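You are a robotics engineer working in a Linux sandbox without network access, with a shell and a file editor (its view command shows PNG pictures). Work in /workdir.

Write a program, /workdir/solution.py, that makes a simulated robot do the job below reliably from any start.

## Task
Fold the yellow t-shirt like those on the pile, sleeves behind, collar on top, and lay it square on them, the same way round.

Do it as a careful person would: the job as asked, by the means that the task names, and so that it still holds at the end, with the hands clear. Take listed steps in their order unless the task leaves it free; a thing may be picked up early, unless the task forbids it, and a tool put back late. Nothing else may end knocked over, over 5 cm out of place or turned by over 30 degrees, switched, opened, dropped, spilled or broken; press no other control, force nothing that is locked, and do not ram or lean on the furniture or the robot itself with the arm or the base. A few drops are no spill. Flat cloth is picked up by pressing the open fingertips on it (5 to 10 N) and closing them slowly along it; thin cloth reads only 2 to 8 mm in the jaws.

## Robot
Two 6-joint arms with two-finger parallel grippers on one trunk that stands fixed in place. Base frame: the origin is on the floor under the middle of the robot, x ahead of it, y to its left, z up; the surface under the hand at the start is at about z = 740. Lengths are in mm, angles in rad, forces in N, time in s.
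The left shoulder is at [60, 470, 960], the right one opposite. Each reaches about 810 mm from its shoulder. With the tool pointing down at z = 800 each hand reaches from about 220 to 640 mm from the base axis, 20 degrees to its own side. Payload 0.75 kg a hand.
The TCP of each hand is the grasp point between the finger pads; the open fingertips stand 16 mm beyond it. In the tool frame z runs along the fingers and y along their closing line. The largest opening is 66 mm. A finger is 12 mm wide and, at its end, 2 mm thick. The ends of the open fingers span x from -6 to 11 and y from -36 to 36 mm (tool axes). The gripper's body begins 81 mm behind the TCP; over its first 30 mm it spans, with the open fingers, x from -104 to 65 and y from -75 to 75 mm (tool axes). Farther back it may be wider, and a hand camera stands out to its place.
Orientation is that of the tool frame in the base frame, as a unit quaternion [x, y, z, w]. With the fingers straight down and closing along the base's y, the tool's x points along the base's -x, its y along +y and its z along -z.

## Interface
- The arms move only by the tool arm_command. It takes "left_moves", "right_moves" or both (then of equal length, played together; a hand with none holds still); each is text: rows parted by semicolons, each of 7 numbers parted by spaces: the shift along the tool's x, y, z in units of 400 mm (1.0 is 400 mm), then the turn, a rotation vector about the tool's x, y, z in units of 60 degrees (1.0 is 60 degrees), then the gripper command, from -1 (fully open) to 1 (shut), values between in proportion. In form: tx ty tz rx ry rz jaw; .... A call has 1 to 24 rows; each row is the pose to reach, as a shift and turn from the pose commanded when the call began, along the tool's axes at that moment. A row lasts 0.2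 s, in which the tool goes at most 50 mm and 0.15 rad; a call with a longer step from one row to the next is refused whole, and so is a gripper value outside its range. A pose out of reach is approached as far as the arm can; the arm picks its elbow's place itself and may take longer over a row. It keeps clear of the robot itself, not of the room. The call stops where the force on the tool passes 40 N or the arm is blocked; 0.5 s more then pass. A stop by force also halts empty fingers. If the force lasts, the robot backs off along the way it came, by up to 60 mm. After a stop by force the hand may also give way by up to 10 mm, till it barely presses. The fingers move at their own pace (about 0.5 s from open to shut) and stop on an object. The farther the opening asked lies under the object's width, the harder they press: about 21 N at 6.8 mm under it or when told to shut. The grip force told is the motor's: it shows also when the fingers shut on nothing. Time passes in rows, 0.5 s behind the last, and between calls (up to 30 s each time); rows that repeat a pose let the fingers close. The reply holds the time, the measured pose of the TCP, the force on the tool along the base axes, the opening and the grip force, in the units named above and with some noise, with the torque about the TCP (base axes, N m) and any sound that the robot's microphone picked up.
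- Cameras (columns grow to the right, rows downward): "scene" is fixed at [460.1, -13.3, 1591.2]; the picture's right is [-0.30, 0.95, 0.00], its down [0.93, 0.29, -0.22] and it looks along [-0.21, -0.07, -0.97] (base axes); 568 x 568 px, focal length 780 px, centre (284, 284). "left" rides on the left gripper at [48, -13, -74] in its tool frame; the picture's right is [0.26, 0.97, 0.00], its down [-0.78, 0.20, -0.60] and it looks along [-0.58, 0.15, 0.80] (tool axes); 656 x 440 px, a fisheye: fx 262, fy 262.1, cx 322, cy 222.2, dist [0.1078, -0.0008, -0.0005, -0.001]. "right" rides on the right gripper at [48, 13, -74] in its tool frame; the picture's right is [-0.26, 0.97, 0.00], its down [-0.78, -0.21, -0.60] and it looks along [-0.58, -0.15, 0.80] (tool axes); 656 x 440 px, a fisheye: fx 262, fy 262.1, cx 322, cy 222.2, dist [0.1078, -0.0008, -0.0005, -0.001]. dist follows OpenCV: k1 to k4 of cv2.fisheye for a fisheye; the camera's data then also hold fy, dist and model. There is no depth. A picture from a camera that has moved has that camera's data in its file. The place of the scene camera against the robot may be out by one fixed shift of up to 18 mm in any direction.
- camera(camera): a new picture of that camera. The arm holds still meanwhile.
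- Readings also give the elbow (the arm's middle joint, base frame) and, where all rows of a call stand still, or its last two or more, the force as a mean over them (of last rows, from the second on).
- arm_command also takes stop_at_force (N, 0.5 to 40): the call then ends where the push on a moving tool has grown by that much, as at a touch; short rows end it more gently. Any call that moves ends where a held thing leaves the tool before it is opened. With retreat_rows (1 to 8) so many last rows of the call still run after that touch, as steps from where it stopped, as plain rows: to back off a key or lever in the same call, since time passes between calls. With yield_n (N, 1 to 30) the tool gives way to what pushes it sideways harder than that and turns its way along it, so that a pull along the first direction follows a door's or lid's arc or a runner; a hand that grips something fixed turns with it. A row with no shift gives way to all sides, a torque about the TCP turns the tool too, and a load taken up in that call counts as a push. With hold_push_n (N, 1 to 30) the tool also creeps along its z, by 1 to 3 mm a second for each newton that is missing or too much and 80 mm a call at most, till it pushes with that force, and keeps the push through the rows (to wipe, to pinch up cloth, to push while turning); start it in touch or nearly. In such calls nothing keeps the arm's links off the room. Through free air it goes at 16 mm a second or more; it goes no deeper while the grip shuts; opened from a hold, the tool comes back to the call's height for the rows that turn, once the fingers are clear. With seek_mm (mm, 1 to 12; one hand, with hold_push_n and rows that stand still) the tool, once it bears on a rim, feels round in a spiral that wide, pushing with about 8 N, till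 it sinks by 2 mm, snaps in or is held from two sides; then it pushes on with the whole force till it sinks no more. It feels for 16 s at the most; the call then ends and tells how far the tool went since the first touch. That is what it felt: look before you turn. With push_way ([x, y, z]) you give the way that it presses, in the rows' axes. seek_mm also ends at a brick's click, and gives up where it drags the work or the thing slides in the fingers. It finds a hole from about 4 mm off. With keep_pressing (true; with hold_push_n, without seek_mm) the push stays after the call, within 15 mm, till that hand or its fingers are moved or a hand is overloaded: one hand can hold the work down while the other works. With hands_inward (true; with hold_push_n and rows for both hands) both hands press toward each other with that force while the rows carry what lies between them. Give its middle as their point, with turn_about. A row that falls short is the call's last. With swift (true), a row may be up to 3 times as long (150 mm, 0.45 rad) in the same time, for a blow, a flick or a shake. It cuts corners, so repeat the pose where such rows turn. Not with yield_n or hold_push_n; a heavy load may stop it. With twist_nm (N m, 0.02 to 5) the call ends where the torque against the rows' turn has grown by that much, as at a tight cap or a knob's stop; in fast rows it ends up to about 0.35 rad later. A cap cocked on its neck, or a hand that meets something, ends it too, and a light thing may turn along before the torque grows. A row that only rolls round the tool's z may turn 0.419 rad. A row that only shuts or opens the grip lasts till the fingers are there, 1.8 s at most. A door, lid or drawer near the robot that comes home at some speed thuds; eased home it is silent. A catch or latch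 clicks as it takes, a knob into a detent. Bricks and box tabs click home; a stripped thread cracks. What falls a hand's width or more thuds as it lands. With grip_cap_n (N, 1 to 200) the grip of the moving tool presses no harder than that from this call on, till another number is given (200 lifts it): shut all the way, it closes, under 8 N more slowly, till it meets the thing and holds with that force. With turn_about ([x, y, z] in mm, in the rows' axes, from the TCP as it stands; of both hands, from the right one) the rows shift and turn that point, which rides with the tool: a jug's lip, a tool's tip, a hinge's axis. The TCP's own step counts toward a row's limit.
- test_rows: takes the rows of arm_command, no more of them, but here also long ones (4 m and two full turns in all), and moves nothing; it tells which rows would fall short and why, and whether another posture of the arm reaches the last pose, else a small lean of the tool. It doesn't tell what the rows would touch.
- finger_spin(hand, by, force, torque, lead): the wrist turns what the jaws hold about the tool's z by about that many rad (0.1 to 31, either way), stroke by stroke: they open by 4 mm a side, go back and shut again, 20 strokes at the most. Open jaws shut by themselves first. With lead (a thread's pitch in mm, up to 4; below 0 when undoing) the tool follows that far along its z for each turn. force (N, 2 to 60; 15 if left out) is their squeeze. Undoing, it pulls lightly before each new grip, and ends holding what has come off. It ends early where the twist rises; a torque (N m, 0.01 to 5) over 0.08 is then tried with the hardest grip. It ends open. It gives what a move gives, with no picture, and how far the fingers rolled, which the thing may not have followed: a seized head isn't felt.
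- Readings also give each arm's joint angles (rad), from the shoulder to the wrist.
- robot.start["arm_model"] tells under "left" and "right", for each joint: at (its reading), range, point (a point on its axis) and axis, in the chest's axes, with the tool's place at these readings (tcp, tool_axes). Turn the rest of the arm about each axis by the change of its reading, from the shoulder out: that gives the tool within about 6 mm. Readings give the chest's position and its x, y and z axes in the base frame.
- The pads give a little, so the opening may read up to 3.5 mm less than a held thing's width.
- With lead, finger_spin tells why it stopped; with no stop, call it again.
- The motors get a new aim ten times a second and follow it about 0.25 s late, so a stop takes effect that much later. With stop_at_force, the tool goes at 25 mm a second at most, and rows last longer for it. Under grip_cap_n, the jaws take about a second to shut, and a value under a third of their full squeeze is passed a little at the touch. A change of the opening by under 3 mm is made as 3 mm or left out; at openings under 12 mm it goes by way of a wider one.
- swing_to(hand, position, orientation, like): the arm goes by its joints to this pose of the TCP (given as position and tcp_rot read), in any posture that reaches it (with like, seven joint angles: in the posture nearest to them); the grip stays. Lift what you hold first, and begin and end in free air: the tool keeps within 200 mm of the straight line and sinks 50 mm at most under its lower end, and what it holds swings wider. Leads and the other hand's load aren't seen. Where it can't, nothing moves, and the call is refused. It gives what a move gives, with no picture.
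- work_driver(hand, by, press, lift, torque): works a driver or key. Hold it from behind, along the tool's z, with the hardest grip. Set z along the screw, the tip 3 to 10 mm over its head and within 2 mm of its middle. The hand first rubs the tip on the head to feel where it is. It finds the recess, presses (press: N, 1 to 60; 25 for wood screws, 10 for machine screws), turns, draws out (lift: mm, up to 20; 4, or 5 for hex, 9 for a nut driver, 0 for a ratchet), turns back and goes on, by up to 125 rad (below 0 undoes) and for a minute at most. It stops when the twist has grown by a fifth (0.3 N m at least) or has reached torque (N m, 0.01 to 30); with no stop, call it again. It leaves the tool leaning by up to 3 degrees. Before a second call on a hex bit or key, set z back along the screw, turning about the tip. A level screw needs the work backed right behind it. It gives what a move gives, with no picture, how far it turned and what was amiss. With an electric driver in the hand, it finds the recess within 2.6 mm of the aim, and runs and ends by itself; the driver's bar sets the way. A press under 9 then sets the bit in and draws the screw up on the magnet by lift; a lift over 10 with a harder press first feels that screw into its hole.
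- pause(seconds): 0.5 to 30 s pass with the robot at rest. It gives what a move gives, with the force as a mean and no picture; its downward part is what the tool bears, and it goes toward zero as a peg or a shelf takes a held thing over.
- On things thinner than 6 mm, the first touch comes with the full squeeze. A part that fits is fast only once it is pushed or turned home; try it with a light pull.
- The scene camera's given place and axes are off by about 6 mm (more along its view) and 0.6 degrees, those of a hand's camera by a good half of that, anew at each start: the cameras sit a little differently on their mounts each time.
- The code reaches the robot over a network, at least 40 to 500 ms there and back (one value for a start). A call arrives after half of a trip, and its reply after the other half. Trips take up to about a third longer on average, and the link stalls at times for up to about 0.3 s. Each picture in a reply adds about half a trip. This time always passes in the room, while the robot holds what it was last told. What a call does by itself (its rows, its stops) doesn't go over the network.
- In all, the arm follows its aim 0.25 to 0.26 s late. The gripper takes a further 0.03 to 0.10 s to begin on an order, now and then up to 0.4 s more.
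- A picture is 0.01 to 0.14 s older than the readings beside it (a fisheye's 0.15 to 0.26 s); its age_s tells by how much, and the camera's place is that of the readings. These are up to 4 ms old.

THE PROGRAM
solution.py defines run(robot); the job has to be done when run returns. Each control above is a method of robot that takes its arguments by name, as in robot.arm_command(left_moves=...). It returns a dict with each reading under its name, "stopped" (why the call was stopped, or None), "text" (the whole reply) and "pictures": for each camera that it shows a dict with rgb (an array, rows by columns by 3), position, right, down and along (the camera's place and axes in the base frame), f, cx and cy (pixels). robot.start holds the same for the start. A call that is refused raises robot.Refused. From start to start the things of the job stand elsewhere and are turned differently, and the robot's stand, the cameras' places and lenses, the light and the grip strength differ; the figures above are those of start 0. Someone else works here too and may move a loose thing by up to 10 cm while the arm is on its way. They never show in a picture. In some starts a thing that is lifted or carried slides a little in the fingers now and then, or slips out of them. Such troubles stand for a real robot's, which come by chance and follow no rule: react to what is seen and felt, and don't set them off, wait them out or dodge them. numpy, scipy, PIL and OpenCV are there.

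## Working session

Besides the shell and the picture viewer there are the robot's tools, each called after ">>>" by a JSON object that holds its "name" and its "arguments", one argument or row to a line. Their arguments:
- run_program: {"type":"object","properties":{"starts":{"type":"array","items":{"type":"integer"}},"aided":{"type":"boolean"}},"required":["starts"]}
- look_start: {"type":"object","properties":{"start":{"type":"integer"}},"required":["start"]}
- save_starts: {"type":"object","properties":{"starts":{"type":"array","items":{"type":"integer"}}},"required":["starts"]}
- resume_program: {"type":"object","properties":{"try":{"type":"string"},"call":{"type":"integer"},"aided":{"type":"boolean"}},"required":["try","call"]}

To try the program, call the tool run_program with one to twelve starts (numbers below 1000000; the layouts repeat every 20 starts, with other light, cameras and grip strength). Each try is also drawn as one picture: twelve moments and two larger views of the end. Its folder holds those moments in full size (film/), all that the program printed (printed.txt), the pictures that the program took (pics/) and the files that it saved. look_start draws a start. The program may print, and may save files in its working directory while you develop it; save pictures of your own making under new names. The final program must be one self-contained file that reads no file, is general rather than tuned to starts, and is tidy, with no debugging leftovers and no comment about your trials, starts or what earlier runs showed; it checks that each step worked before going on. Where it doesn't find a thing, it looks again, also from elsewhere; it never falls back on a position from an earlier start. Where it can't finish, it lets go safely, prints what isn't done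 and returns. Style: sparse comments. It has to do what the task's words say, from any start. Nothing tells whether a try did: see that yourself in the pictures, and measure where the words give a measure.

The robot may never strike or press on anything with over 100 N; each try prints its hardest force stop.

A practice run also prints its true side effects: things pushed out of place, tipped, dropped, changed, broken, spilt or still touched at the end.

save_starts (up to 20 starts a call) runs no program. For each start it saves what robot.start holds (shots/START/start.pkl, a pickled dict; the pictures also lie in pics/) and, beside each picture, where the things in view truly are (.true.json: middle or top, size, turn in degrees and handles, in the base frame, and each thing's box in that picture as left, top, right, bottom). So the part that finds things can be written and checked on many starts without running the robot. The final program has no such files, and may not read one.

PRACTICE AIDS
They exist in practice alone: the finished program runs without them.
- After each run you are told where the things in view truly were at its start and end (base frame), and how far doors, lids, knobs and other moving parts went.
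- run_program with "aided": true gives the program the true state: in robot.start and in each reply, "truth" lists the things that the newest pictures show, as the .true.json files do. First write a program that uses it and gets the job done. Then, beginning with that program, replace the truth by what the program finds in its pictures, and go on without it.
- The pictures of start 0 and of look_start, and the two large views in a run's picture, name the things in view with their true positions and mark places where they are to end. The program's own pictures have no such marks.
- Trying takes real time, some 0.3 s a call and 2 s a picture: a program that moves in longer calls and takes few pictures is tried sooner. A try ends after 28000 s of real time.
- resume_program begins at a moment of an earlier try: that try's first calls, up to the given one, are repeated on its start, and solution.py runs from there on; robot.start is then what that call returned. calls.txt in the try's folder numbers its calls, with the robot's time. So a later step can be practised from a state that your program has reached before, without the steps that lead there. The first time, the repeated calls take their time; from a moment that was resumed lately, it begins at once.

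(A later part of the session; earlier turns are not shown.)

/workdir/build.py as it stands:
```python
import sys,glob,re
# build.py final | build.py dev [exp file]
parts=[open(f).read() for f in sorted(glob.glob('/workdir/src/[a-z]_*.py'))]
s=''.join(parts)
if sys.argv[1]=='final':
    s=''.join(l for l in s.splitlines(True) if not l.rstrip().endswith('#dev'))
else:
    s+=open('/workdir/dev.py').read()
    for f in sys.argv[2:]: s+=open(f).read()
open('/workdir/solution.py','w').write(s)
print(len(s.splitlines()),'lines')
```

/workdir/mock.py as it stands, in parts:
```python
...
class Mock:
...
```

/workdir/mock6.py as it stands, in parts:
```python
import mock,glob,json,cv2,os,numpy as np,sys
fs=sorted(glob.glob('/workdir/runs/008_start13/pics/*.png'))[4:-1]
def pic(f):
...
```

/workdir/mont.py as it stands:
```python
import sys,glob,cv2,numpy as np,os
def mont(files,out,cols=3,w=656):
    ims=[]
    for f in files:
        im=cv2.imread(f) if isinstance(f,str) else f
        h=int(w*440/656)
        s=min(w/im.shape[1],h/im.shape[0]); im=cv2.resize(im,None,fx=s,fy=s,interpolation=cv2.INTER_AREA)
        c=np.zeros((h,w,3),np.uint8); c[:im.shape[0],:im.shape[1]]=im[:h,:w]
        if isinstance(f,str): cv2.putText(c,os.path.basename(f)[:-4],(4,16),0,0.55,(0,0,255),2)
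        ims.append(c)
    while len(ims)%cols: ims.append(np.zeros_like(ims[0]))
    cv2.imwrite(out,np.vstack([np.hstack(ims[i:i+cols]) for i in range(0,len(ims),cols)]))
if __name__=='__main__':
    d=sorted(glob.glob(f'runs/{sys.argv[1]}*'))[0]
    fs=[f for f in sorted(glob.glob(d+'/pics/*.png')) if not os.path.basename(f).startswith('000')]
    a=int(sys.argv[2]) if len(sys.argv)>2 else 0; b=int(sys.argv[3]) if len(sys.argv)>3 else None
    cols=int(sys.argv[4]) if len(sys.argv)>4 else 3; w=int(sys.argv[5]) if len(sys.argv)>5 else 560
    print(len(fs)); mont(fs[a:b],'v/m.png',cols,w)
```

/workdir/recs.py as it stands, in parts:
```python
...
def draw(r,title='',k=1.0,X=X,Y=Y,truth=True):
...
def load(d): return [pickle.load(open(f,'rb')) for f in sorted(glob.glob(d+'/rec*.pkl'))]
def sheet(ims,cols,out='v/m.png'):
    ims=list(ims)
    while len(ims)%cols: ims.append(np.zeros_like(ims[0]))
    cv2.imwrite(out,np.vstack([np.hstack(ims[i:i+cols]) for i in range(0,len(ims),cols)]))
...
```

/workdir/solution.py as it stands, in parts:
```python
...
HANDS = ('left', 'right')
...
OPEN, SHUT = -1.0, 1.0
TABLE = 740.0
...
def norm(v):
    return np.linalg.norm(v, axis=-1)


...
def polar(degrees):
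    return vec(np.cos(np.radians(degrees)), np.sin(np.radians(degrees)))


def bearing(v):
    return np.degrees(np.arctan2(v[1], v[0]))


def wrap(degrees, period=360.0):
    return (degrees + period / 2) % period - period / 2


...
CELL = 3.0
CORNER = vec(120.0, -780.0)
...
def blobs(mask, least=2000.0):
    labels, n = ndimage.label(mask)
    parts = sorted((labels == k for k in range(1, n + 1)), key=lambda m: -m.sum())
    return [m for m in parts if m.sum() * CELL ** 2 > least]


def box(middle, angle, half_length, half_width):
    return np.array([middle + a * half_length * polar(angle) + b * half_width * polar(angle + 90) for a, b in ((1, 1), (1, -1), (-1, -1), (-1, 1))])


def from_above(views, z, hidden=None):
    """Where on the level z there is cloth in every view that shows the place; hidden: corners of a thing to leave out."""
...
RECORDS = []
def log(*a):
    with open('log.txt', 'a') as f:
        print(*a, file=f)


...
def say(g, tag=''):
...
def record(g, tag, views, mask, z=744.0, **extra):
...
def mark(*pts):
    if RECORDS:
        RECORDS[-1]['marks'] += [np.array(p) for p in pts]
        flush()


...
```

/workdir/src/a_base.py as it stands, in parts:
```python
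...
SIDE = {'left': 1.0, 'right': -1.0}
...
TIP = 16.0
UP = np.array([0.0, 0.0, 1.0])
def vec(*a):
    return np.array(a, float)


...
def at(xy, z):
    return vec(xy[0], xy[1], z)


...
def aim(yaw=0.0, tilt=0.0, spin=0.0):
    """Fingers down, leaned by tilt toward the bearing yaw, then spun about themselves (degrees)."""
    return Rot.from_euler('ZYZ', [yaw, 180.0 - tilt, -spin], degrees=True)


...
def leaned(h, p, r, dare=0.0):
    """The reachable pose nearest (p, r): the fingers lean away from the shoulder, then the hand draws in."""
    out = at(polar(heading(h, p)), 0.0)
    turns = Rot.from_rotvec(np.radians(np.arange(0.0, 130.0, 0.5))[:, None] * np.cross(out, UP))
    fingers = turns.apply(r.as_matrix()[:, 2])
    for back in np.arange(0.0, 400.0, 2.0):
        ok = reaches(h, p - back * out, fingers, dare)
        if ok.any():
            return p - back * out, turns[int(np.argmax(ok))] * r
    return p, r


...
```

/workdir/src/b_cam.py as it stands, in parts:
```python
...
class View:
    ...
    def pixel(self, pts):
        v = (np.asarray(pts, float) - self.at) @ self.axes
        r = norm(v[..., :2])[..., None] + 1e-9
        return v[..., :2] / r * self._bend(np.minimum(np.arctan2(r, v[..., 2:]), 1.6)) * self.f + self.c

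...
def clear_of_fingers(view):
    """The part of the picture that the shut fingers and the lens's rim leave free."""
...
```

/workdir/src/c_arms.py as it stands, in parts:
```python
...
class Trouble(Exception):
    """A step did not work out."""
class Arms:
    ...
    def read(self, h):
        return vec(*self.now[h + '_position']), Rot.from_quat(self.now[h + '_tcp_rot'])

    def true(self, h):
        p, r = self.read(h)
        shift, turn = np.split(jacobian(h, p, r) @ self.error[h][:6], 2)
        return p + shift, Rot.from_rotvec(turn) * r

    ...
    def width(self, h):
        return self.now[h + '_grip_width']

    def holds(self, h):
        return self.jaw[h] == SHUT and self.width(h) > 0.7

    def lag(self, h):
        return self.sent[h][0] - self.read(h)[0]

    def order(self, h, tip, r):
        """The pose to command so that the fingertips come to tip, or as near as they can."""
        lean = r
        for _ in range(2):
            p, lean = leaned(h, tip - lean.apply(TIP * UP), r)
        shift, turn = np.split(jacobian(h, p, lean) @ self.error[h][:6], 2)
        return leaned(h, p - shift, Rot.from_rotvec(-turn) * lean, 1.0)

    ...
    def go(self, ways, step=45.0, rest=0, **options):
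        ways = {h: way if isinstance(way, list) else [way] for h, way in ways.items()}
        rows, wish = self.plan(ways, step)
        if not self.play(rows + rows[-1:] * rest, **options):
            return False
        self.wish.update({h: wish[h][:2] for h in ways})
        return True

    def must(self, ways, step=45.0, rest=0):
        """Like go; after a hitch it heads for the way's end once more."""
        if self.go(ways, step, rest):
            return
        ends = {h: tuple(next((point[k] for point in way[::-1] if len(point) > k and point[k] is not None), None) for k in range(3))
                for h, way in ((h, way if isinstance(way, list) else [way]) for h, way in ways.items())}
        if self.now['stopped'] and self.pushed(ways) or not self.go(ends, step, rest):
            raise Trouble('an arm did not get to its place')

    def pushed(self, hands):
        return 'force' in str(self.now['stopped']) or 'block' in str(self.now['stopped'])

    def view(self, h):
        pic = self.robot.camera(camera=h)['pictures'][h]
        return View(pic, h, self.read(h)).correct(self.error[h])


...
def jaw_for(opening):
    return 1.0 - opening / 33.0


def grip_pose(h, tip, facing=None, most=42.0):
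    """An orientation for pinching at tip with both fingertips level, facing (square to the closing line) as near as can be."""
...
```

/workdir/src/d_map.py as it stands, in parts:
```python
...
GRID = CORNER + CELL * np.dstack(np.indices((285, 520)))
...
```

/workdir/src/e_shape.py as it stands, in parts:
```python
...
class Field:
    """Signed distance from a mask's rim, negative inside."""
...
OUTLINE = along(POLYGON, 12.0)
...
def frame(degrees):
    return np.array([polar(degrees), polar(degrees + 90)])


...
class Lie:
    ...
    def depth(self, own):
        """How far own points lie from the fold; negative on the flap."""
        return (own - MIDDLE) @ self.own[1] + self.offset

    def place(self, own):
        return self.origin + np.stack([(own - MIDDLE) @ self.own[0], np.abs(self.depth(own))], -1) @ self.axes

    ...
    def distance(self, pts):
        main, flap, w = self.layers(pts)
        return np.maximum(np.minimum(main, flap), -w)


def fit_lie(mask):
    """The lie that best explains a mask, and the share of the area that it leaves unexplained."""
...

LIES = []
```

View /workdir/v/m.png

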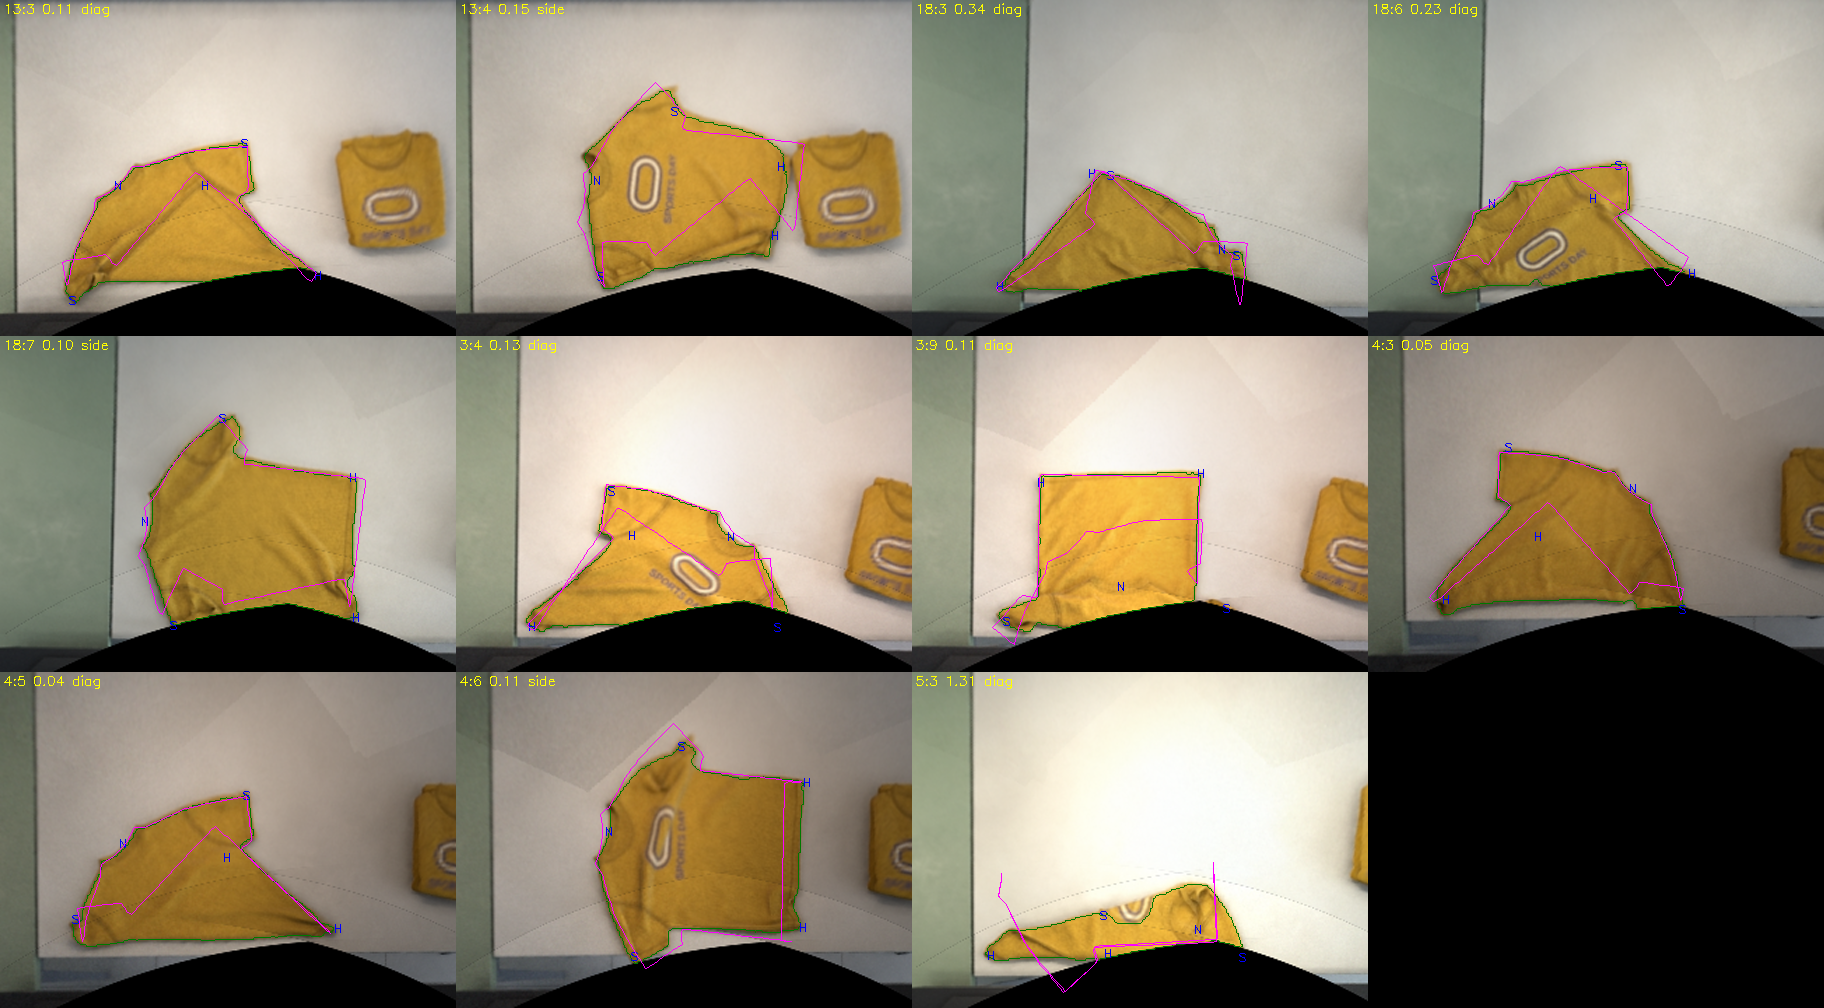

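```bash
cd /workdir; cat > t3.py <<'EOF'
from tools import *
fs=sorted(glob.glob('runs/008_start13/pics/*.png'))[4:-1]
V={'left':load(fs[8]),'right':load(fs[9])}
def cover(h,tip,r):
    v=V[h]; s=SIDE[h]
    p,r2=leaned(h,vec(*tip)-r.apply(TIP*UP),r)
    M=Rot.from_matrix(np.array([[0.257*s,0.966,0],[-0.778,0.207*s,-0.596],[-0.576,0.153*s,0.803]]).T)
    v.at=p+r2.apply([48.4,-13.3*s,-73.7]); v.axes=(r2*M).as_matrix()
    px=np.float32(v.pixel(np.dstack([GRID,np.full(GRID.shape[:2],744.)])))
    m=cv2.remap(np.uint8(clear_of_fingers(v))*255,px,None,cv2.INTER_NEAREST)
    im=cv2.cvtColor(m[::-1,::-1].copy()//2,cv2.COLOR_GRAY2BGR)
    f=lambda p:(int((777-p[1])/3),int((972-p[0])/3))
    cv2.rectangle(im,f((200,560)),f((780,-120)),(0,255,0),1); cv2.circle(im,f(v.at),4,(0,0,255),-1)
    cv2.putText(im,f"{h} {tip} lean {np.degrees((r2*r.inv()).magnitude()):.0f} z{v.at[2]:.0f}",(3,15),0,0.5,(0,255,255),1)
    return im
ims=[]
for h,tip,r in [('left',(270,300,1235),aim(0,28)),('left',(270,300,1200),aim(0,-3)),('left',(300,330,1235),aim(0,0)),('left',(430,480,1200),aim(-90,10)),
   ('left',(400,420,1235),aim(-70,10)),('left',(430,250,1200),aim(90,0)),
   ('right',(270,-130,1235),aim(0,28)),('right',(250,-130,1150),aim(0,-3)),('right',(400,-150,1180),aim(90,20)),('right',(420,-100,1150),aim(90,15)),('right',(380,-200,1235),aim(70,20)),('right',(420,-200,1200),aim(90,30))]:
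    ims.append(cover(h,tip,r))
import recs; recs.sheet(ims,3)
EOF
python3 t3.py
```

```text
(no output)
```

View /workdir/v/m.png

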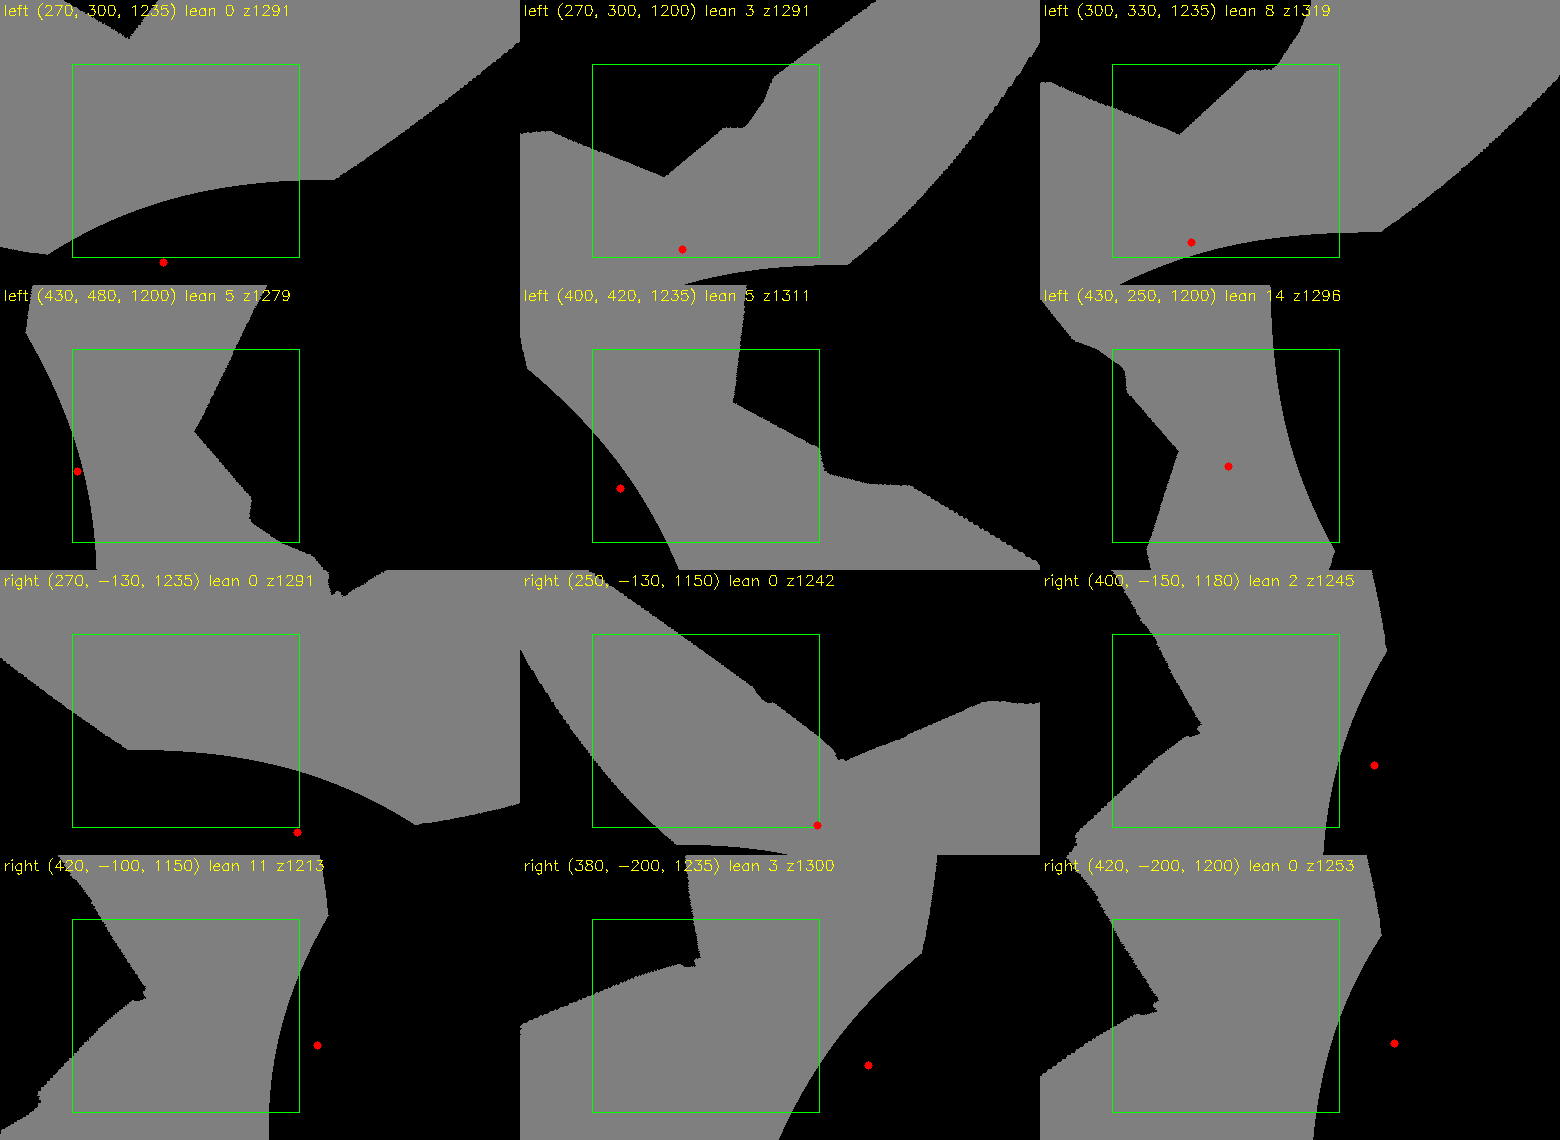

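```bash
cd /workdir; python3 - <<'EOF'
s=open('src/c_arms.py').read()
a=s.index("    def must("); b=s.index("    def view(")
s=s[:a]+'''    def must(self, ways, step=45.0, rest=0):
        """Like go; where an arm fell short it heads for the way's end once more."""
        if self.go(ways, step, rest):
            return
        ends = {h: [None] * 3 for h in ways}
        for h, way in ways.items():
            for point in way if isinstance(way, list) else [way]:
                ends[h] = [old if new is None else new for new, old in zip((*point, None, None, None), ends[h])]
        if self.now['stopped'] or not self.go({h: tuple(end) for h, end in ends.items()}, step, rest):
            raise Trouble(self.now['stopped'] or 'an arm did not get to its place')

'''+s[b:]
open('src/c_arms.py','w').write(s)
s=open('src/e_shape.py').read()
s=s.replace('''LIES = []
''','''def locate(lie, field, own, radius=190.0):
    """A point of the shirt on the table, from the outline near it: its place, the shirt's axes there and the misfit."""
    side = 1.0 if lie.depth(own) >= 0 else -1.0
    spot, pts = lie.place(own), lie.place(OUTLINE)
    near = (norm(OUTLINE - own) < radius) & (lie.depth(OUTLINE) * side > 10) & (lie.distance(pts) > -4)
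    axes = lie.own.T * (1.0, side) @ lie.axes
    if near.sum() < 6:
        return spot, axes, 99.0
    arms, weight = pts[near] - spot, 1.2 - norm(OUTLINE[near] - own) / radius

    def misses(x):
        return np.r_[field(spot + x[:2] + arms @ frame(x[2])) * weight, x * (0.08, 0.08, 0.3)]

    x = optimize.least_squares(misses, np.zeros(3), loss='soft_l1', f_scale=3.0, max_nfev=25).x
    return spot + x[:2], axes @ frame(x[2]), np.sqrt((misses(x)[:-3] ** 2).sum() / (weight ** 2).sum())


LIES = []
''')
open('src/e_shape.py','w').write(s)
EOF
cat > src/f_hands.py <<'EOF'


# ---------------------------------------------------------------- handling cloth

SIGHTS = [((380, 330, 1215), 90, 20), ((300, 380, 1235), 70, 15), ((430, 300, 1135), 90, 15), ((450, 430, 1035), 90, 0), ((450, 430, 1035), 0, 0),
          ((350, 250, 920), 0, 0), ((550, 200, 920), 30, 20), ((450, 200, 985), 30, 10), ((300, 200, 1135), 30, 10), ((260, 300, 1235), 0, 10)]
SURVEY = [{'left': (vec(270, 300, 1190), aim(0, -3), SHUT), 'right': (vec(250, -130, 1150), aim(0, -3), SHUT)},
          {'left': (vec(270, 300, 1235), aim(0, 22), SHUT), 'right': (vec(270, -130, 1235), aim(0, 22), SHUT)}]


class Hands(Arms):
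    def __init__(self, robot):
        super().__init__(robot)
        self.facing, self.hidden = {}, None

    def calibrate(self):
        views = []
        for (x, y, z), yaw, tilt in SIGHTS:
            self.must({h: (vec(x, y * SIDE[h], z), aim(-yaw * SIDE[h], tilt), SHUT) for h in HANDS}, rest=1)
            views += [self.view(h) for h in HANDS]
        self.error, self.edges, miss = calibrate(views)
        log('edges', self.edges.round(), np.degrees(np.percentile(miss, [50, 90])).round(2), len(miss))  #dev
        return views

    def survey(self):
        hands, views = [h for h in HANDS if h not in self.facing], []
        for poses in SURVEY:
            self.must({h: poses[h] for h in hands}, rest=1)
            views += [self.view(h) for h in hands]
        return views

    def look(self, tag='', z=TABLE + 4):
        self.views = self.survey()
        parts = blobs(from_above(self.views, z, self.hidden))
        mask = parts[0] if parts else np.zeros(GRID.shape[:2], bool)
        record(self, tag, self.views, mask, z)  #dev
        say(self, f'look {len(RECORDS) - 1} {tag} area {mask.sum() * 9e-3:.0f}')  #dev
        return mask

    def pinch(self, spots, opening=34.0, level=TABLE, press=12.0):
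        """spots: for each hand a place and the bearing that the pinched ridge should have (or None)."""
        ways, jaw = {}, jaw_for(opening)
        mark(*[xy for xy, _ in spots.values()])  #dev
        for h, (xy, facing) in spots.items():
            tip = at(xy, level)
            r = grip_pose(h, tip, facing)
            if r is None:
                raise Trouble('a place on the cloth is out of reach')
            ways[h] = [(tip + 150 * UP, r, jaw), (tip + 20 * UP,), (tip - press * UP,)]
        for h in HANDS:
            if h not in spots and h not in self.facing:
                ways[h] = [(vec(300, 540 * SIDE[h], 1130), aim(0, 10)), (), ()]
        self.must(ways, rest=1)
        say(self, 'down')  #dev
        self.facing.update({h: bearing(self.wish[h][1].apply((0, 1, 0))) - 90 for h in spots})
        self.must({h: [(self.wish[h][0] - 0.3 * k * UP, None, jaw + (SHUT - jaw) * min(k, 4) / 4) for k in range(1, 7)] for h in spots})
        say(self, 'pinched')  #dev
        if not all(self.holds(h) for h in spots):
            raise Trouble('the fingers shut on nothing')

    def release(self, hands, opening=24.0, rise=130.0):
        self.must({h: [(None, None, jaw_for(opening)), (self.wish[h][0] + 2 * UP,), (self.wish[h][0] + 40 * UP,), (self.wish[h][0] + rise * UP,)] for h in hands})
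        for h in hands:
            self.facing.pop(h, None)

    def lay(self, end, angle, depth, span=None):
        """Hang the cloth between both hands and draw it flat toward the robot.

        The right hand ends at end, the left one at the bearing angle from it. Without span, the hands part till the cloth is taut.
        """
        gap = self.wish['left'][0] - self.wish['right'][0]
        turn = wrap(angle - bearing(gap))
        r = {h: aim(np.clip(wrap(self.facing[h] + turn + 45 * SIDE[h]), -100, 100) - 45 * SIDE[h]) for h in HANDS}
        away = polar(angle - 90)

        def pair(out, up, span):
            return {'right': (at(end + out * away, TABLE + up), r['right']), 'left': (at(end + out * away + span * polar(angle), TABLE + up), r['left'])}

        first = {h: (self.wish[h][0] + 70 * UP,) for h in HANDS}
        if span is None:
            span = min(norm(gap) - 10, 520.0)
            self.must({h: [first[h], pair(depth / 2, depth + 40, span)[h]] for h in HANDS})
            slack = 0.0
            while span < 590 and slack < 14:
                span += 35
                self.must(pair(depth / 2, depth + 40, span))
                slack = (self.lag('left') - self.lag('right'))[:2] @ polar(angle)
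                log('   span', round(span), 'lag', round(slack), self.width('left'), self.width('right'))  #dev
            span -= 2.5 * max(slack, 0.0)
            way = []
        else:
            way = [first, pair(depth * 0.7, depth * 0.8, span)]
        way += [pair(depth + 50, depth + 35, span + 6)] * 4 + [pair(25, 35, span + 4), pair(0, 10, span - 4)]
        self.must({h: [w[h] for w in way] for h in HANDS})
        say(self, f'laid {span:.0f}')  #dev
        self.release(HANDS)
EOF
cat > exp/r1.py <<'EOF'


def probe(g):
    for h in HANDS:
        for y in ((-300, -50, 150, 330, 500) if h == 'left' else (-500, -300, -60, 100)):
            out = []
            for yaw, tilt in ((0, 0), (-45, 0), (-90, 0), (45, 0), (90, 0), (0, 25)):
                if h == 'left' and y == -300:
                    continue
                p0, r0 = g.sent[h]
                rows = []
                xs = list(range(340, 150, -10))
                for tip in [vec(360, y, 950)] + [vec(x, y, 750) for x in xs]:
                    p, r = g.order(h, tip, aim(yaw, tilt))
                    rows.append(' '.join(f'{n:.5f}' for n in (*r0.inv().apply(p - p0) / 400, *(r0.inv() * r).as_rotvec() * 3 / np.pi, 1)))
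                try:
                    t = g.robot.test_rows(**{h + '_moves': ';'.join(rows)})['text']
                except Exception as e:
                    t = 'ERR ' + str(e)
                with open('probe.txt', 'a') as f:
                    print(h, y, yaw, tilt, t.replace('\n', ' ')[:700], file=f)


def far_fold(g, lie, field, s):
    a = lie.depth(vec(0, 230))
    b = np.clip(208 - a, 95, 120)
    log('near fold', a, 'far', b)
    spots, ways = {}, {}
    for h, own in (('left', vec(247 * s, 322)), ('right', vec(159 * s, 14))):
        p, axes, miss = locate(lie, field, own)
        log(h, p.round(), round(miss, 1))
        spots[h] = (p, bearing(axes[1]))
    g.pinch(spots, OPENING)
    for h, own in (('left', vec(247 * s, 322)), ('right', vec(159 * s, 14))):
        start = spots[h][0]
        eff = abs(own[0]) - OPENING / 2 * abs(np.cos(np.radians(g.facing[h] - spots[h][1])))
        end = lie.place(vec(s * (2 * b - eff + 8), own[1]))
        radius = eff - b
        ways[h] = [(at(start + (end - start) * (1 - np.cos(t)) / 2, TABLE + 14 * t / np.pi + (0.75 * radius + 14) * np.sin(t)),) for t in np.linspace(0, np.pi, 10)[1:]]
    g.must(ways, rest=1)
    say(g, 'carried')
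    g.release(HANDS)


OPENING = 34.0


def run(robot):
    g = Hands(robot)
    g.error = ERROR
    g.hidden = np.array([at(c, z) for c in box(vec(463, -340), 0, 135, 122) for z in (740, 785)])
    g.wish = {h: (g.tip(h), g.true(h)[1]) for h in HANDS}
    probe(g)
    mask = g.look('start')
    lie, wrong = fit_lie(mask); mark(lie.place(OUTLINE)); field = Field(mask, CORNER, CELL)
    s = 1 if lie.place(vec(107, 230))[0] > lie.place(vec(-107, 230))[0] else -1
    spots = {}
    for h, own in (('left', vec(107 * s, 418)), ('right', vec(107 * s, 13))):
        p, axes, miss = locate(lie, field, own)
        log(h, p.round(), round(miss, 1))
        spots[h] = (p, bearing(axes[1]))
    g.pinch(spots, OPENING)
    g.lay(vec(310, -70), 90, 375, 405)
    mask = g.look('g1')
    lie, wrong = fit_lie(mask); mark(lie.place(OUTLINE)); field = Field(mask, CORNER, CELL)
    log(lie.numbers.round(), wrong)
    s = 1 if lie.depth(vec(107, 230)) > lie.depth(vec(-107, 230)) else -1
    far_fold(g, lie, field, s)
    g.look('strip')
EOF
cat > err.py <<'EOF'
import sys,pickle,glob,numpy as np
r=pickle.load(open(sorted(glob.glob(f'/workdir/runs/{sys.argv[1]}/rec*.pkl'))[0],'rb'))
open('/workdir/exp/_err.py','w').write('\nERROR = {%s}\n'%', '.join(f"'{h}': np.array({[round(float(x),6) for x in e]})" for h,e in r['error'].items()))
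EOF
python3 err.py 009_start4; python3 build.py dev exp/_err.py exp/r1.py
cat > mockr.py <<'EOF'
import mock,glob,json,cv2,os,numpy as np,sys,pickle
fs=sorted(glob.glob('/workdir/runs/008_start13/pics/*.png'))[4:-1]
def pic(f):
    d=json.load(open(f[:-4]+'.json')); d['rgb']=cv2.imread(f)[:,:,::-1]; return d
P={'left':pic(fs[8]),'right':pic(fs[9])}
mock.Mock.camera=lambda s,camera:{'pictures':P}
mock.Mock.test_rows=lambda s,**k:{'text':'ok'}
masks=[pickle.load(open('/workdir/runs/%s/rec%03d.pkl'%(a.split(':')[0],int(a.split(':')[1])),'rb'))['mask'] for a in sys.argv[1:]]
os.makedirs('/tmp/mock',exist_ok=True); os.chdir('/tmp/mock'); os.system('rm -f log.txt rec*')
ns={}; exec(compile(open('/workdir/solution.py').read(),'solution.py','exec'),ns)
ns['calibrate']=lambda v:({h:np.zeros(12) for h in ('left','right')},np.array([212.,847,610,-518]),np.zeros(3))
old=ns['Hands'].look
def look(s,*a,**k):
    old(s,*a,**k); return masks.pop(0) if len(masks)>1 else masks[0]
ns['Hands'].look=look
m=mock.Mock(13); ns['run'](m); print(m.t,m.n)
EOF
python3 mockr.py 009_start4:6 009_start18:7 2>&1 | tail; grep -v ' own' /tmp/mock/log.txt | cut -c1-150; tail -2 runs/009_start4/calls.txt
```

```text
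747 lines
45.400000000000006 15
[3.6 3s] look 0 start area 21 | l [ 270  300 1235] d[0 0 0] F[0 0 0] w4.0 | r [ 270 -130 1235] d[0 0 0] F[-1  0  0] w4.0
left [584. 276.] 8.2
right [548. -69.] 99.0
[8.0 7s] down | l [584 275 728] d[0 0 0] F[0 0 0] w33.9999 | r [548 -69 728] d[0 0 0] F[-1  0  0] w33.9999
[9.8 7s] pinched | l [584 275 726] d[0 0 0] F[0 0 0] w4.0 | r [548 -69 726] d[0 0 0] F[-1  0  0] w4.0
[19.6 7s] laid 405 | l [310 331 750] d[0 0 0] F[0 0 0] w4.0 | r [310 -70 750] d[0 0 0] F[-1  0  0] w4.0
[26.2 8s] look 1 g1 area 21 | l [ 270  300 1235] d[0 0 0] F[0 0 0] w4.0 | r [ 270 -130 1235] d[0 0 0] F[-1  0  0] w4.0
[280. 144. -87. 256. 105.] 0.09797979797979799
near fold 143.78616618426813 far 95.0
left [663. 156.] 8.4
right [ 534. -106.] 2.3
[30.4 8s] down | l [663 156 728] d[0 0 0] F[0 0 0] w33.9999 | r [ 534 -106  728] d[0 0 0] F[-1  0  0] w33.9999
[32.2 8s] pinched | l [663 156 726] d[0 0 0] F[0 0 0] w4.0 | r [ 534 -106  726] d[0 0 0] F[-1  0  0] w4.0
[37.6 8s] carried | l [169 377 754] d[0 0 0] F[0 0 0] w4.0 | r [ 429 -110  754] d[0 0 0] F[-1  0  0] w4.0
[45.4 9s] look 2 strip area 21 | l [ 270  300 1235] d[0 0 0] F[0 0 0] w4.0 | r [ 270 -130 1235] d[0 0 0] F[-1  0  0] w4.0
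109 206.2 s camera
110 206.3 s camera
```

```bash
cd /workdir; python3 - <<'EOF'
s=open('src/a_base.py').read()
s=s.replace("np.radians(np.arange(0.0, 130.0, 0.5))[:, None]","np.radians(sorted(np.arange(-50.0, 130.0, 0.5), key=abs))[:, None]")
s=s.replace("the fingers lean away from the shoulder, then the hand draws in","the fingers lean as little as will do, then the hand draws in")
open('src/a_base.py','w').write(s)
EOF
python3 build.py dev exp/_err.py exp/r1.py; python3 mockr.py 009_start4:6 009_start18:7 2>&1 | tail; grep carried /tmp/mock/log.txt | cut -c1-150
```

```text
747 lines
42.60000000000001 15
[36.2 8s] carried | l [374 207 754] d[0 0 0] F[0 0 0] w4.0 | r [ 429 -110  754] d[0 0 0] F[-1  0  0] w4.0
```

>>> {"name": "resume_program", "arguments": {
  "try": "009_start4",
  "call": 110,
  "aided": true
}}

```text
start 4: the program ran to its end; ended at 273 s after 75 calls; force stops 0; side effects: none; picture: runs/010_start4/film.png
truly, at the start (base frame, mm): yellow t-shirt middle [544.0, 57.0, 775.0], its own corners (two of the hem, then the upper outer ends) [[467.0, 81.0, 742.0], [545.0, 80.0, 741.0], [535.0, -43.0, 741.0], [504.0, 142.0, 743.0]], the middle of its top edge [621.0, -17.0, 742.0], 17% lying open; folded yellow t-shirt middle [466.0, -347.0, 771.0], turned -94.0 degrees; folded yellow t-shirt middle [475.0, -347.0, 750.0], turned -96.0 degrees
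truly, at the end (base frame, mm): yellow t-shirt middle [421.0, 141.0, 747.0], its own corners (two of the hem, then the upper outer ends) [[518.0, -103.0, 751.0], [380.0, -105.0, 749.0], [497.0, 263.0, 746.0], [411.0, 214.0, 758.0]], the middle of its top edge [413.0, 360.0, 742.0], 53% lying open
```

```bash
cd /workdir; cut -c1-170 runs/010_start4/log.txt; python3 - <<'EOF'
from recs import *
sheet([draw(r,'',2.5,X=(180,780),Y=(-200,520)) for r in load('runs/010_start4')],3)
EOF
cut -c1-250 runs/010_start4/probe.txt | head -4
```

```text
[214.9 736s] look 0 start area 146 | l [ 274  295 1232] d[ 5 -5 -3] F[ 5 -4  8] w0.0 | r [ 271 -133 1235] d[ 1 -3  0] F[-2 -3 -7] w0.0
     own [[299, -97, 750], [610, -105, 742], [688, 164, 741], [238, 264, 756]] neck [505, 319, 742] open 0.81 top 782.0
left [583. 277.] 8.5
right [547. -68.] 99.0
[224.4 747s] down | l [588 271 742] d[ 6 -6 14] F[ 4 -2 16] w34.4 | r [550 -64 744] d[ 3  4 16] F[2 1 5] w34.0
     own [[299, -97, 750], [611, -105, 742], [688, 166, 741], [238, 264, 756]] neck [507, 320, 742] open 0.82 top 781.0
[231.6 778s] pinched | l [590 271 742] d[ 7 -6 16] F[-3  0 17] w6.8 | r [551 -63 744] d[ 3  5 18] F[-14  -9   8] w3.0
     own [[293, -99, 750], [595, -104, 744], [687, 166, 741], [252, 278, 755]] neck [525, 317, 742] open 0.81 top 780.0
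[241.5 827s] laid 405 | l [315 329 756] d[ 5 -1  6] F[ 3 -1  4] w2.9 | r [313 -70 749] d[ 3  0 -1] F[ 5  9 -1] w2.7
     own [[553, -110, 742], [363, -103, 754], [482, 267, 749], [622, 232, 747]] neck [393, 360, 745] open 0.69 top 770.0
[249.0 842s] look 1 g1 area 126 | l [ 274  297 1232] d[ 4 -3 -3] F[ 4 -4  9] w0.0 | r [ 270 -130 1231] d[ 0  0 -3] F[-1 -2 -7] w0.0
     own [[552, -110, 742], [367, -105, 749], [482, 267, 748], [622, 232, 747]] neck [394, 360, 742] open 0.7 top 765.0
[267.  84. -90. 306. 134.] 0.04103733257338273
near fold 84.178227967694 far 120.0
left [631. 242.] 4.6
right [560. -87.] 2.0
[254.3 848s] down | l [639 238 746] d[ 8 -4 19] F[-15   4  18] w34.4 | r [563 -83 744] d[ 3  3 16] F[-13  -8   9] w34.0
     own [[553, -110, 741], [367, -105, 749], [484, 266, 748], [630, 230, 740]] neck [396, 360, 742] open 0.7 top 765.0
[261.3 874s] pinched | l [641 237 746] d[ 9 -5 21] F[-15   4  16] w3.4 | r [564 -80 744] d[ 3  6 18] F[0 0 9] w2.9
     own [[566, -109, 741], [381, -105, 749], [497, 264, 748], [641, 227, 740]] neck [413, 360, 742] open 0.71 top 765.0
[264.1 888s] carried | l [407 226 759] d[3 0 5] F[ 3 -1  3] w3.2 | r [505 -77 748] d[-1  0 -5] F[14  7 -1] w2.9
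     own [[510, -103, 747], [380, -105, 749], [496, 263, 747], [415, 221, 751]] neck [413, 360, 742] open 0.53 top 774.0
[272.4 913s] look 2 strip area 95 | l [ 275  295 1231] d[ 5 -5 -4] F[ 5 -5  8] w0.0 | r [ 271 -130 1232] d[ 1  0 -3] F[3 5 4] w0.0
     own [[518, -103, 751], [380, -105, 749], [497, 263, 746], [411, 214, 758]] neck [413, 360, 742] open 0.53 top 774.0
left -50 0 0 left hand would fall short: row 16, 17, 18, 19, 20 (row 16: the arm would meet the robot's body; short by 8.0 mm and 0.0 rad; no clear posture reaches the last pose from here)
left -50 -45 0 left hand would fall short: row 15, 16, 17, 18, 19, 20 (row 15: the arm would meet the robot's body; short by 6.0 mm and 0.0 rad; no clear posture reaches the last pose from here)
left -50 -90 0 left hand would fall short: row 16, 17, 18, 19, 20 (row 16: the arm would meet the robot's body; short by 5.0 mm and 0.0 rad; no clear posture reaches the last pose from here)
left -50 45 0 left hand would fall short: row 15, 16, 17, 18, 19, 20 (row 15: the arm would meet the robot's body; short by 6.0 mm and 0.0 rad; no clear posture reaches the last pose from here)
```

View /workdir/v/m.png

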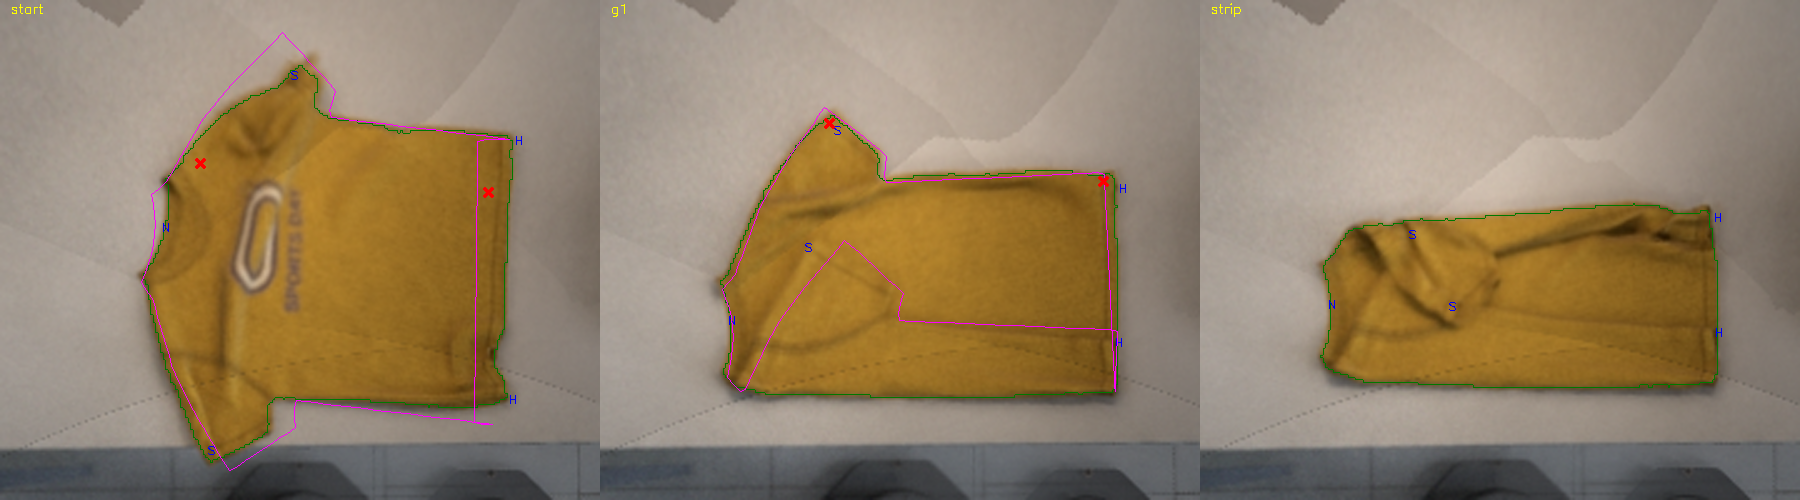

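```bash
cd /workdir; python3 - <<'EOF'
import re
T={}
for l in open('runs/010_start4/probe.txt'):
    h,y,yaw,tilt,rest=l.split(' ',4)
    m=re.search(r'row (\d+): ([^;]*); short by ([\d.]+)',rest)
    T.setdefault((h,y),[]).append(f"{yaw}/{tilt}:"+(f"{340-10*(int(m[1])-2)+float(m[3]):.0f}{'' if 'body' in m[2] else '*'}" if m else rest[:20]))
for k,v in T.items(): print(k,*v)
EOF
cat runs/010_start4/calls.txt | tail -32 | tr '\n' ';'
```

```text
('left', '-50') 0/0:208 -45/0:216 -90/0:205 45/0:216 90/0:205 0/25:279
('left', '150') 0/0:204 -45/0:214 -90/0:203 45/0:214 90/0:203 0/25:279
('left', '330') 0/0:202 -45/0:211 -90/0:201 45/0:210 90/0:201 0/25:264
('left', '500') 0/0:230 -45/0:227 -90/0:242 45/0:216 90/0:241 0/25:235
('right', '-500') 0/0:240 -45/0:229 -90/0:251 45/0:236 90/0:251 0/25:245
('right', '-300') 0/0:206 -45/0:215 -90/0:204 45/0:215 90/0:205 0/25:267
('right', '-60') 0/0:201 -45/0:208 -90/0:198 45/0:208 90/0:198 0/25:270
('right', '100') 0/0:197 -45/0:205 -90/0:194 45/0:205 90/0:194 0/25:267
154 211.2 s test_rows;155 211.4 s test_rows;156 211.5 s test_rows;157 211.6 s test_rows;158 211.7 s test_rows;159 213.1 s arm_command;160 213.2 s camera;161 213.3 s camera;162 214.9 s arm_command;163 215.0 s camera;164 215.2 s camera;165 224.4 s arm_command;166 231.6 s arm_command;167 237.1 s arm_command;168 241.5 s arm_command;169 243.7 s arm_command;170 247.1 s arm_command;171 247.2 s camera;172 247.3 s camera;173 249.0 s arm_command;174 249.0 s camera;175 249.2 s camera;176 254.3 s arm_command;177 261.3 s arm_command;178 264.1 s arm_command;179 267.2 s arm_command;180 270.6 s arm_command;181 270.7 s camera;182 270.8 s camera;183 272.4 s arm_command;184 272.5 s camera;185 272.6 s camera;
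```

```bash
cd /workdir; python3 - <<'EOF'
s=open('src/f_hands.py').read()
s=s.replace("[(self.wish[h][0] - 0.3 * k * UP, None, jaw + (SHUT - jaw) * min(k, 4) / 4) for k in range(1, 7)]","[(self.wish[h][0] + dz * UP, None, jaw + (SHUT - jaw) * share) for dz, share in ((-1.5, 0.35), (-3, 0.7), (-1.5, 1), (0, 1), (1.5, 1))]")
open('src/f_hands.py','w').write(s)
EOF
cat >> dev.py <<'EOF'


def variant():
    import os
    for k in range(99):
        try:
            os.mkdir(f'/workdir/v/claim{k}')
            return k
        except FileExistsError:
            pass
EOF
cat > exp/r2.py <<'EOF'


def strip_of(mask):
    pts = GRID[mask]
    c = pts.mean(0)
    u = np.linalg.svd(pts - c, full_matrices=False)[2][0]
    u = u * np.sign(u[1])
    mid = pts[np.abs((pts - c) @ vec(-u[1], u[0])) < 15]
    t = (mid - c) @ u
    return c + t.min() * u, c + t.max() * u, u


def run(robot):
    k = variant()
    log('variant', k, time.ctime())
    g = Hands(robot)
    g.error = ERROR
    g.hidden = np.array([at(c, z) for c in box(vec(463, -340), 0, 135, 122) for z in (740, 785)])
    g.wish = {h: (g.tip(h), g.true(h)[1]) for h in HANDS}
    mask = g.look('start', 748)
    hem, collar, u = strip_of(mask)
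    height = (80, 160, 130)[k]
    if k < 2:
        start, end = collar - 14 * u, hem + 38 * u
    else:
        start, end = hem + 14 * u, collar - 24 * u
    g.pinch({'left': (start, bearing(u) - 90)})
    r = aim(g.facing['left'])
    way = [(at(start + (end - start) * s, TABLE + z), r) for s, z in ((0.02, 0.5 * height), (0.1, 0.85 * height), (0.25, height), (0.7, height), (0.9, 0.7 * height), (1, 25))]
    g.must({'left': way[:4]}, step=35)
    say(g, 'mid')
    g.must({'left': way[4:]}, step=35, rest=1)
    say(g, 'carried')
    g.release(['left'])
    g.look('half', 755)
EOF
rm -rf v/claim*; python3 build.py dev exp/_err.py exp/r2.py; python3 mockr.py 010_start4:2 2>&1 | tail; grep -v ' own' /tmp/mock/log.txt | cut -c1-150; rm -rf v/claim*
```

```text
723 lines
19.800000000000004 9
variant 0 Sat Dec 26 01:10:32 2026
[3.6 1s] look 0 start area 21 | l [ 270  300 1235] d[0 0 0] F[0 0 0] w4.0 | r [ 270 -130 1235] d[0 0 0] F[-1  0  0] w4.0
[7.2 1s] down | l [412 346 728] d[0 0 0] F[0 0 0] w33.9999 | r [ 300 -540 1130] d[0 0 0] F[-1  0  0] w4.0
[8.8 1s] pinched | l [412 346 729] d[0 0 0] F[0 0 0] w4.0 | r [ 300 -540 1130] d[0 0 0] F[-1  0  0] w4.0
[11.8 1s] mid | l [420  59 820] d[0 0 0] F[0 0 0] w4.0 | r [ 300 -540 1130] d[0 0 0] F[-1  0  0] w4.0
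[13.6 1s] carried | l [423 -64 765] d[0 0 0] F[0 0 0] w4.0 | r [ 300 -540 1130] d[0 0 0] F[-1  0  0] w4.0
[19.8 1s] look 1 half area 21 | l [ 270  300 1235] d[0 0 0] F[0 0 0] w4.0 | r [ 270 -130 1235] d[0 0 0] F[-1  0  0] w4.0
```

>>> {"name": "resume_program", "arguments": {
  "try": "010_start4",
  "call": 185,
  "aided": true
}}

```text
start 4: the program ran to its end; ended at 294 s after 17 calls; force stops 0; side effects: none; picture: runs/011_start4/film.png
truly, at the start (base frame, mm): yellow t-shirt middle [544.0, 57.0, 775.0], its own corners (two of the hem, then the upper outer ends) [[467.0, 81.0, 742.0], [545.0, 80.0, 741.0], [535.0, -43.0, 741.0], [504.0, 142.0, 743.0]], the middle of its top edge [621.0, -17.0, 742.0], 17% lying open; folded yellow t-shirt middle [466.0, -347.0, 771.0], turned -94.0 degrees; folded yellow t-shirt middle [475.0, -347.0, 750.0], turned -96.0 degrees
truly, at the end (base frame, mm): yellow t-shirt middle [423.0, 21.0, 756.0], its own corners (two of the hem, then the upper outer ends) [[529.0, -124.0, 746.0], [378.0, -124.0, 749.0], [481.0, 13.0, 764.0], [424.0, 76.0, 753.0]], the middle of its top edge [409.0, -51.0, 749.0], 31% lying open
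```

>>> {"name": "resume_program", "arguments": {
  "try": "010_start4",
  "call": 185,
  "aided": true
}}

```text
start 4: the program ran to its end; ended at 294 s after 17 calls; force stops 0; side effects: none; picture: runs/012_start4/film.png
truly, at the start (base frame, mm): yellow t-shirt middle [544.0, 57.0, 775.0], its own corners (two of the hem, then the upper outer ends) [[467.0, 81.0, 742.0], [545.0, 80.0, 741.0], [535.0, -43.0, 741.0], [504.0, 142.0, 743.0]], the middle of its top edge [621.0, -17.0, 742.0], 17% lying open; folded yellow t-shirt middle [466.0, -347.0, 771.0], turned -94.0 degrees; folded yellow t-shirt middle [475.0, -347.0, 750.0], turned -96.0 degrees
truly, at the end (base frame, mm): yellow t-shirt middle [422.0, 48.0, 756.0], its own corners (two of the hem, then the upper outer ends) [[532.0, -81.0, 748.0], [381.0, -87.0, 750.0], [470.0, 26.0, 767.0], [457.0, 89.0, 748.0]], the middle of its top edge [415.0, -40.0, 754.0], 30% lying open
```

>>> {"name": "resume_program", "arguments": {
  "try": "010_start4",
  "call": 185,
  "aided": true
}}

```text
start 4: the program ran to its end; ended at 295 s after 17 calls; force stops 0; side effects: none; picture: runs/013_start4/film.png
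truly, at the start (base frame, mm): yellow t-shirt middle [544.0, 57.0, 775.0], its own corners (two of the hem, then the upper outer ends) [[467.0, 81.0, 742.0], [545.0, 80.0, 741.0], [535.0, -43.0, 741.0], [504.0, 142.0, 743.0]], the middle of its top edge [621.0, -17.0, 742.0], 17% lying open; folded yellow t-shirt middle [466.0, -347.0, 771.0], turned -94.0 degrees; folded yellow t-shirt middle [475.0, -347.0, 750.0], turned -96.0 degrees
truly, at the end (base frame, mm): yellow t-shirt middle [415.0, 234.0, 755.0], its own corners (two of the hem, then the upper outer ends) [[375.0, 227.0, 809.0], [406.0, 313.0, 786.0], [497.0, 256.0, 745.0], [403.0, 225.0, 758.0]], the middle of its top edge [414.0, 352.0, 742.0], 25% lying open
```

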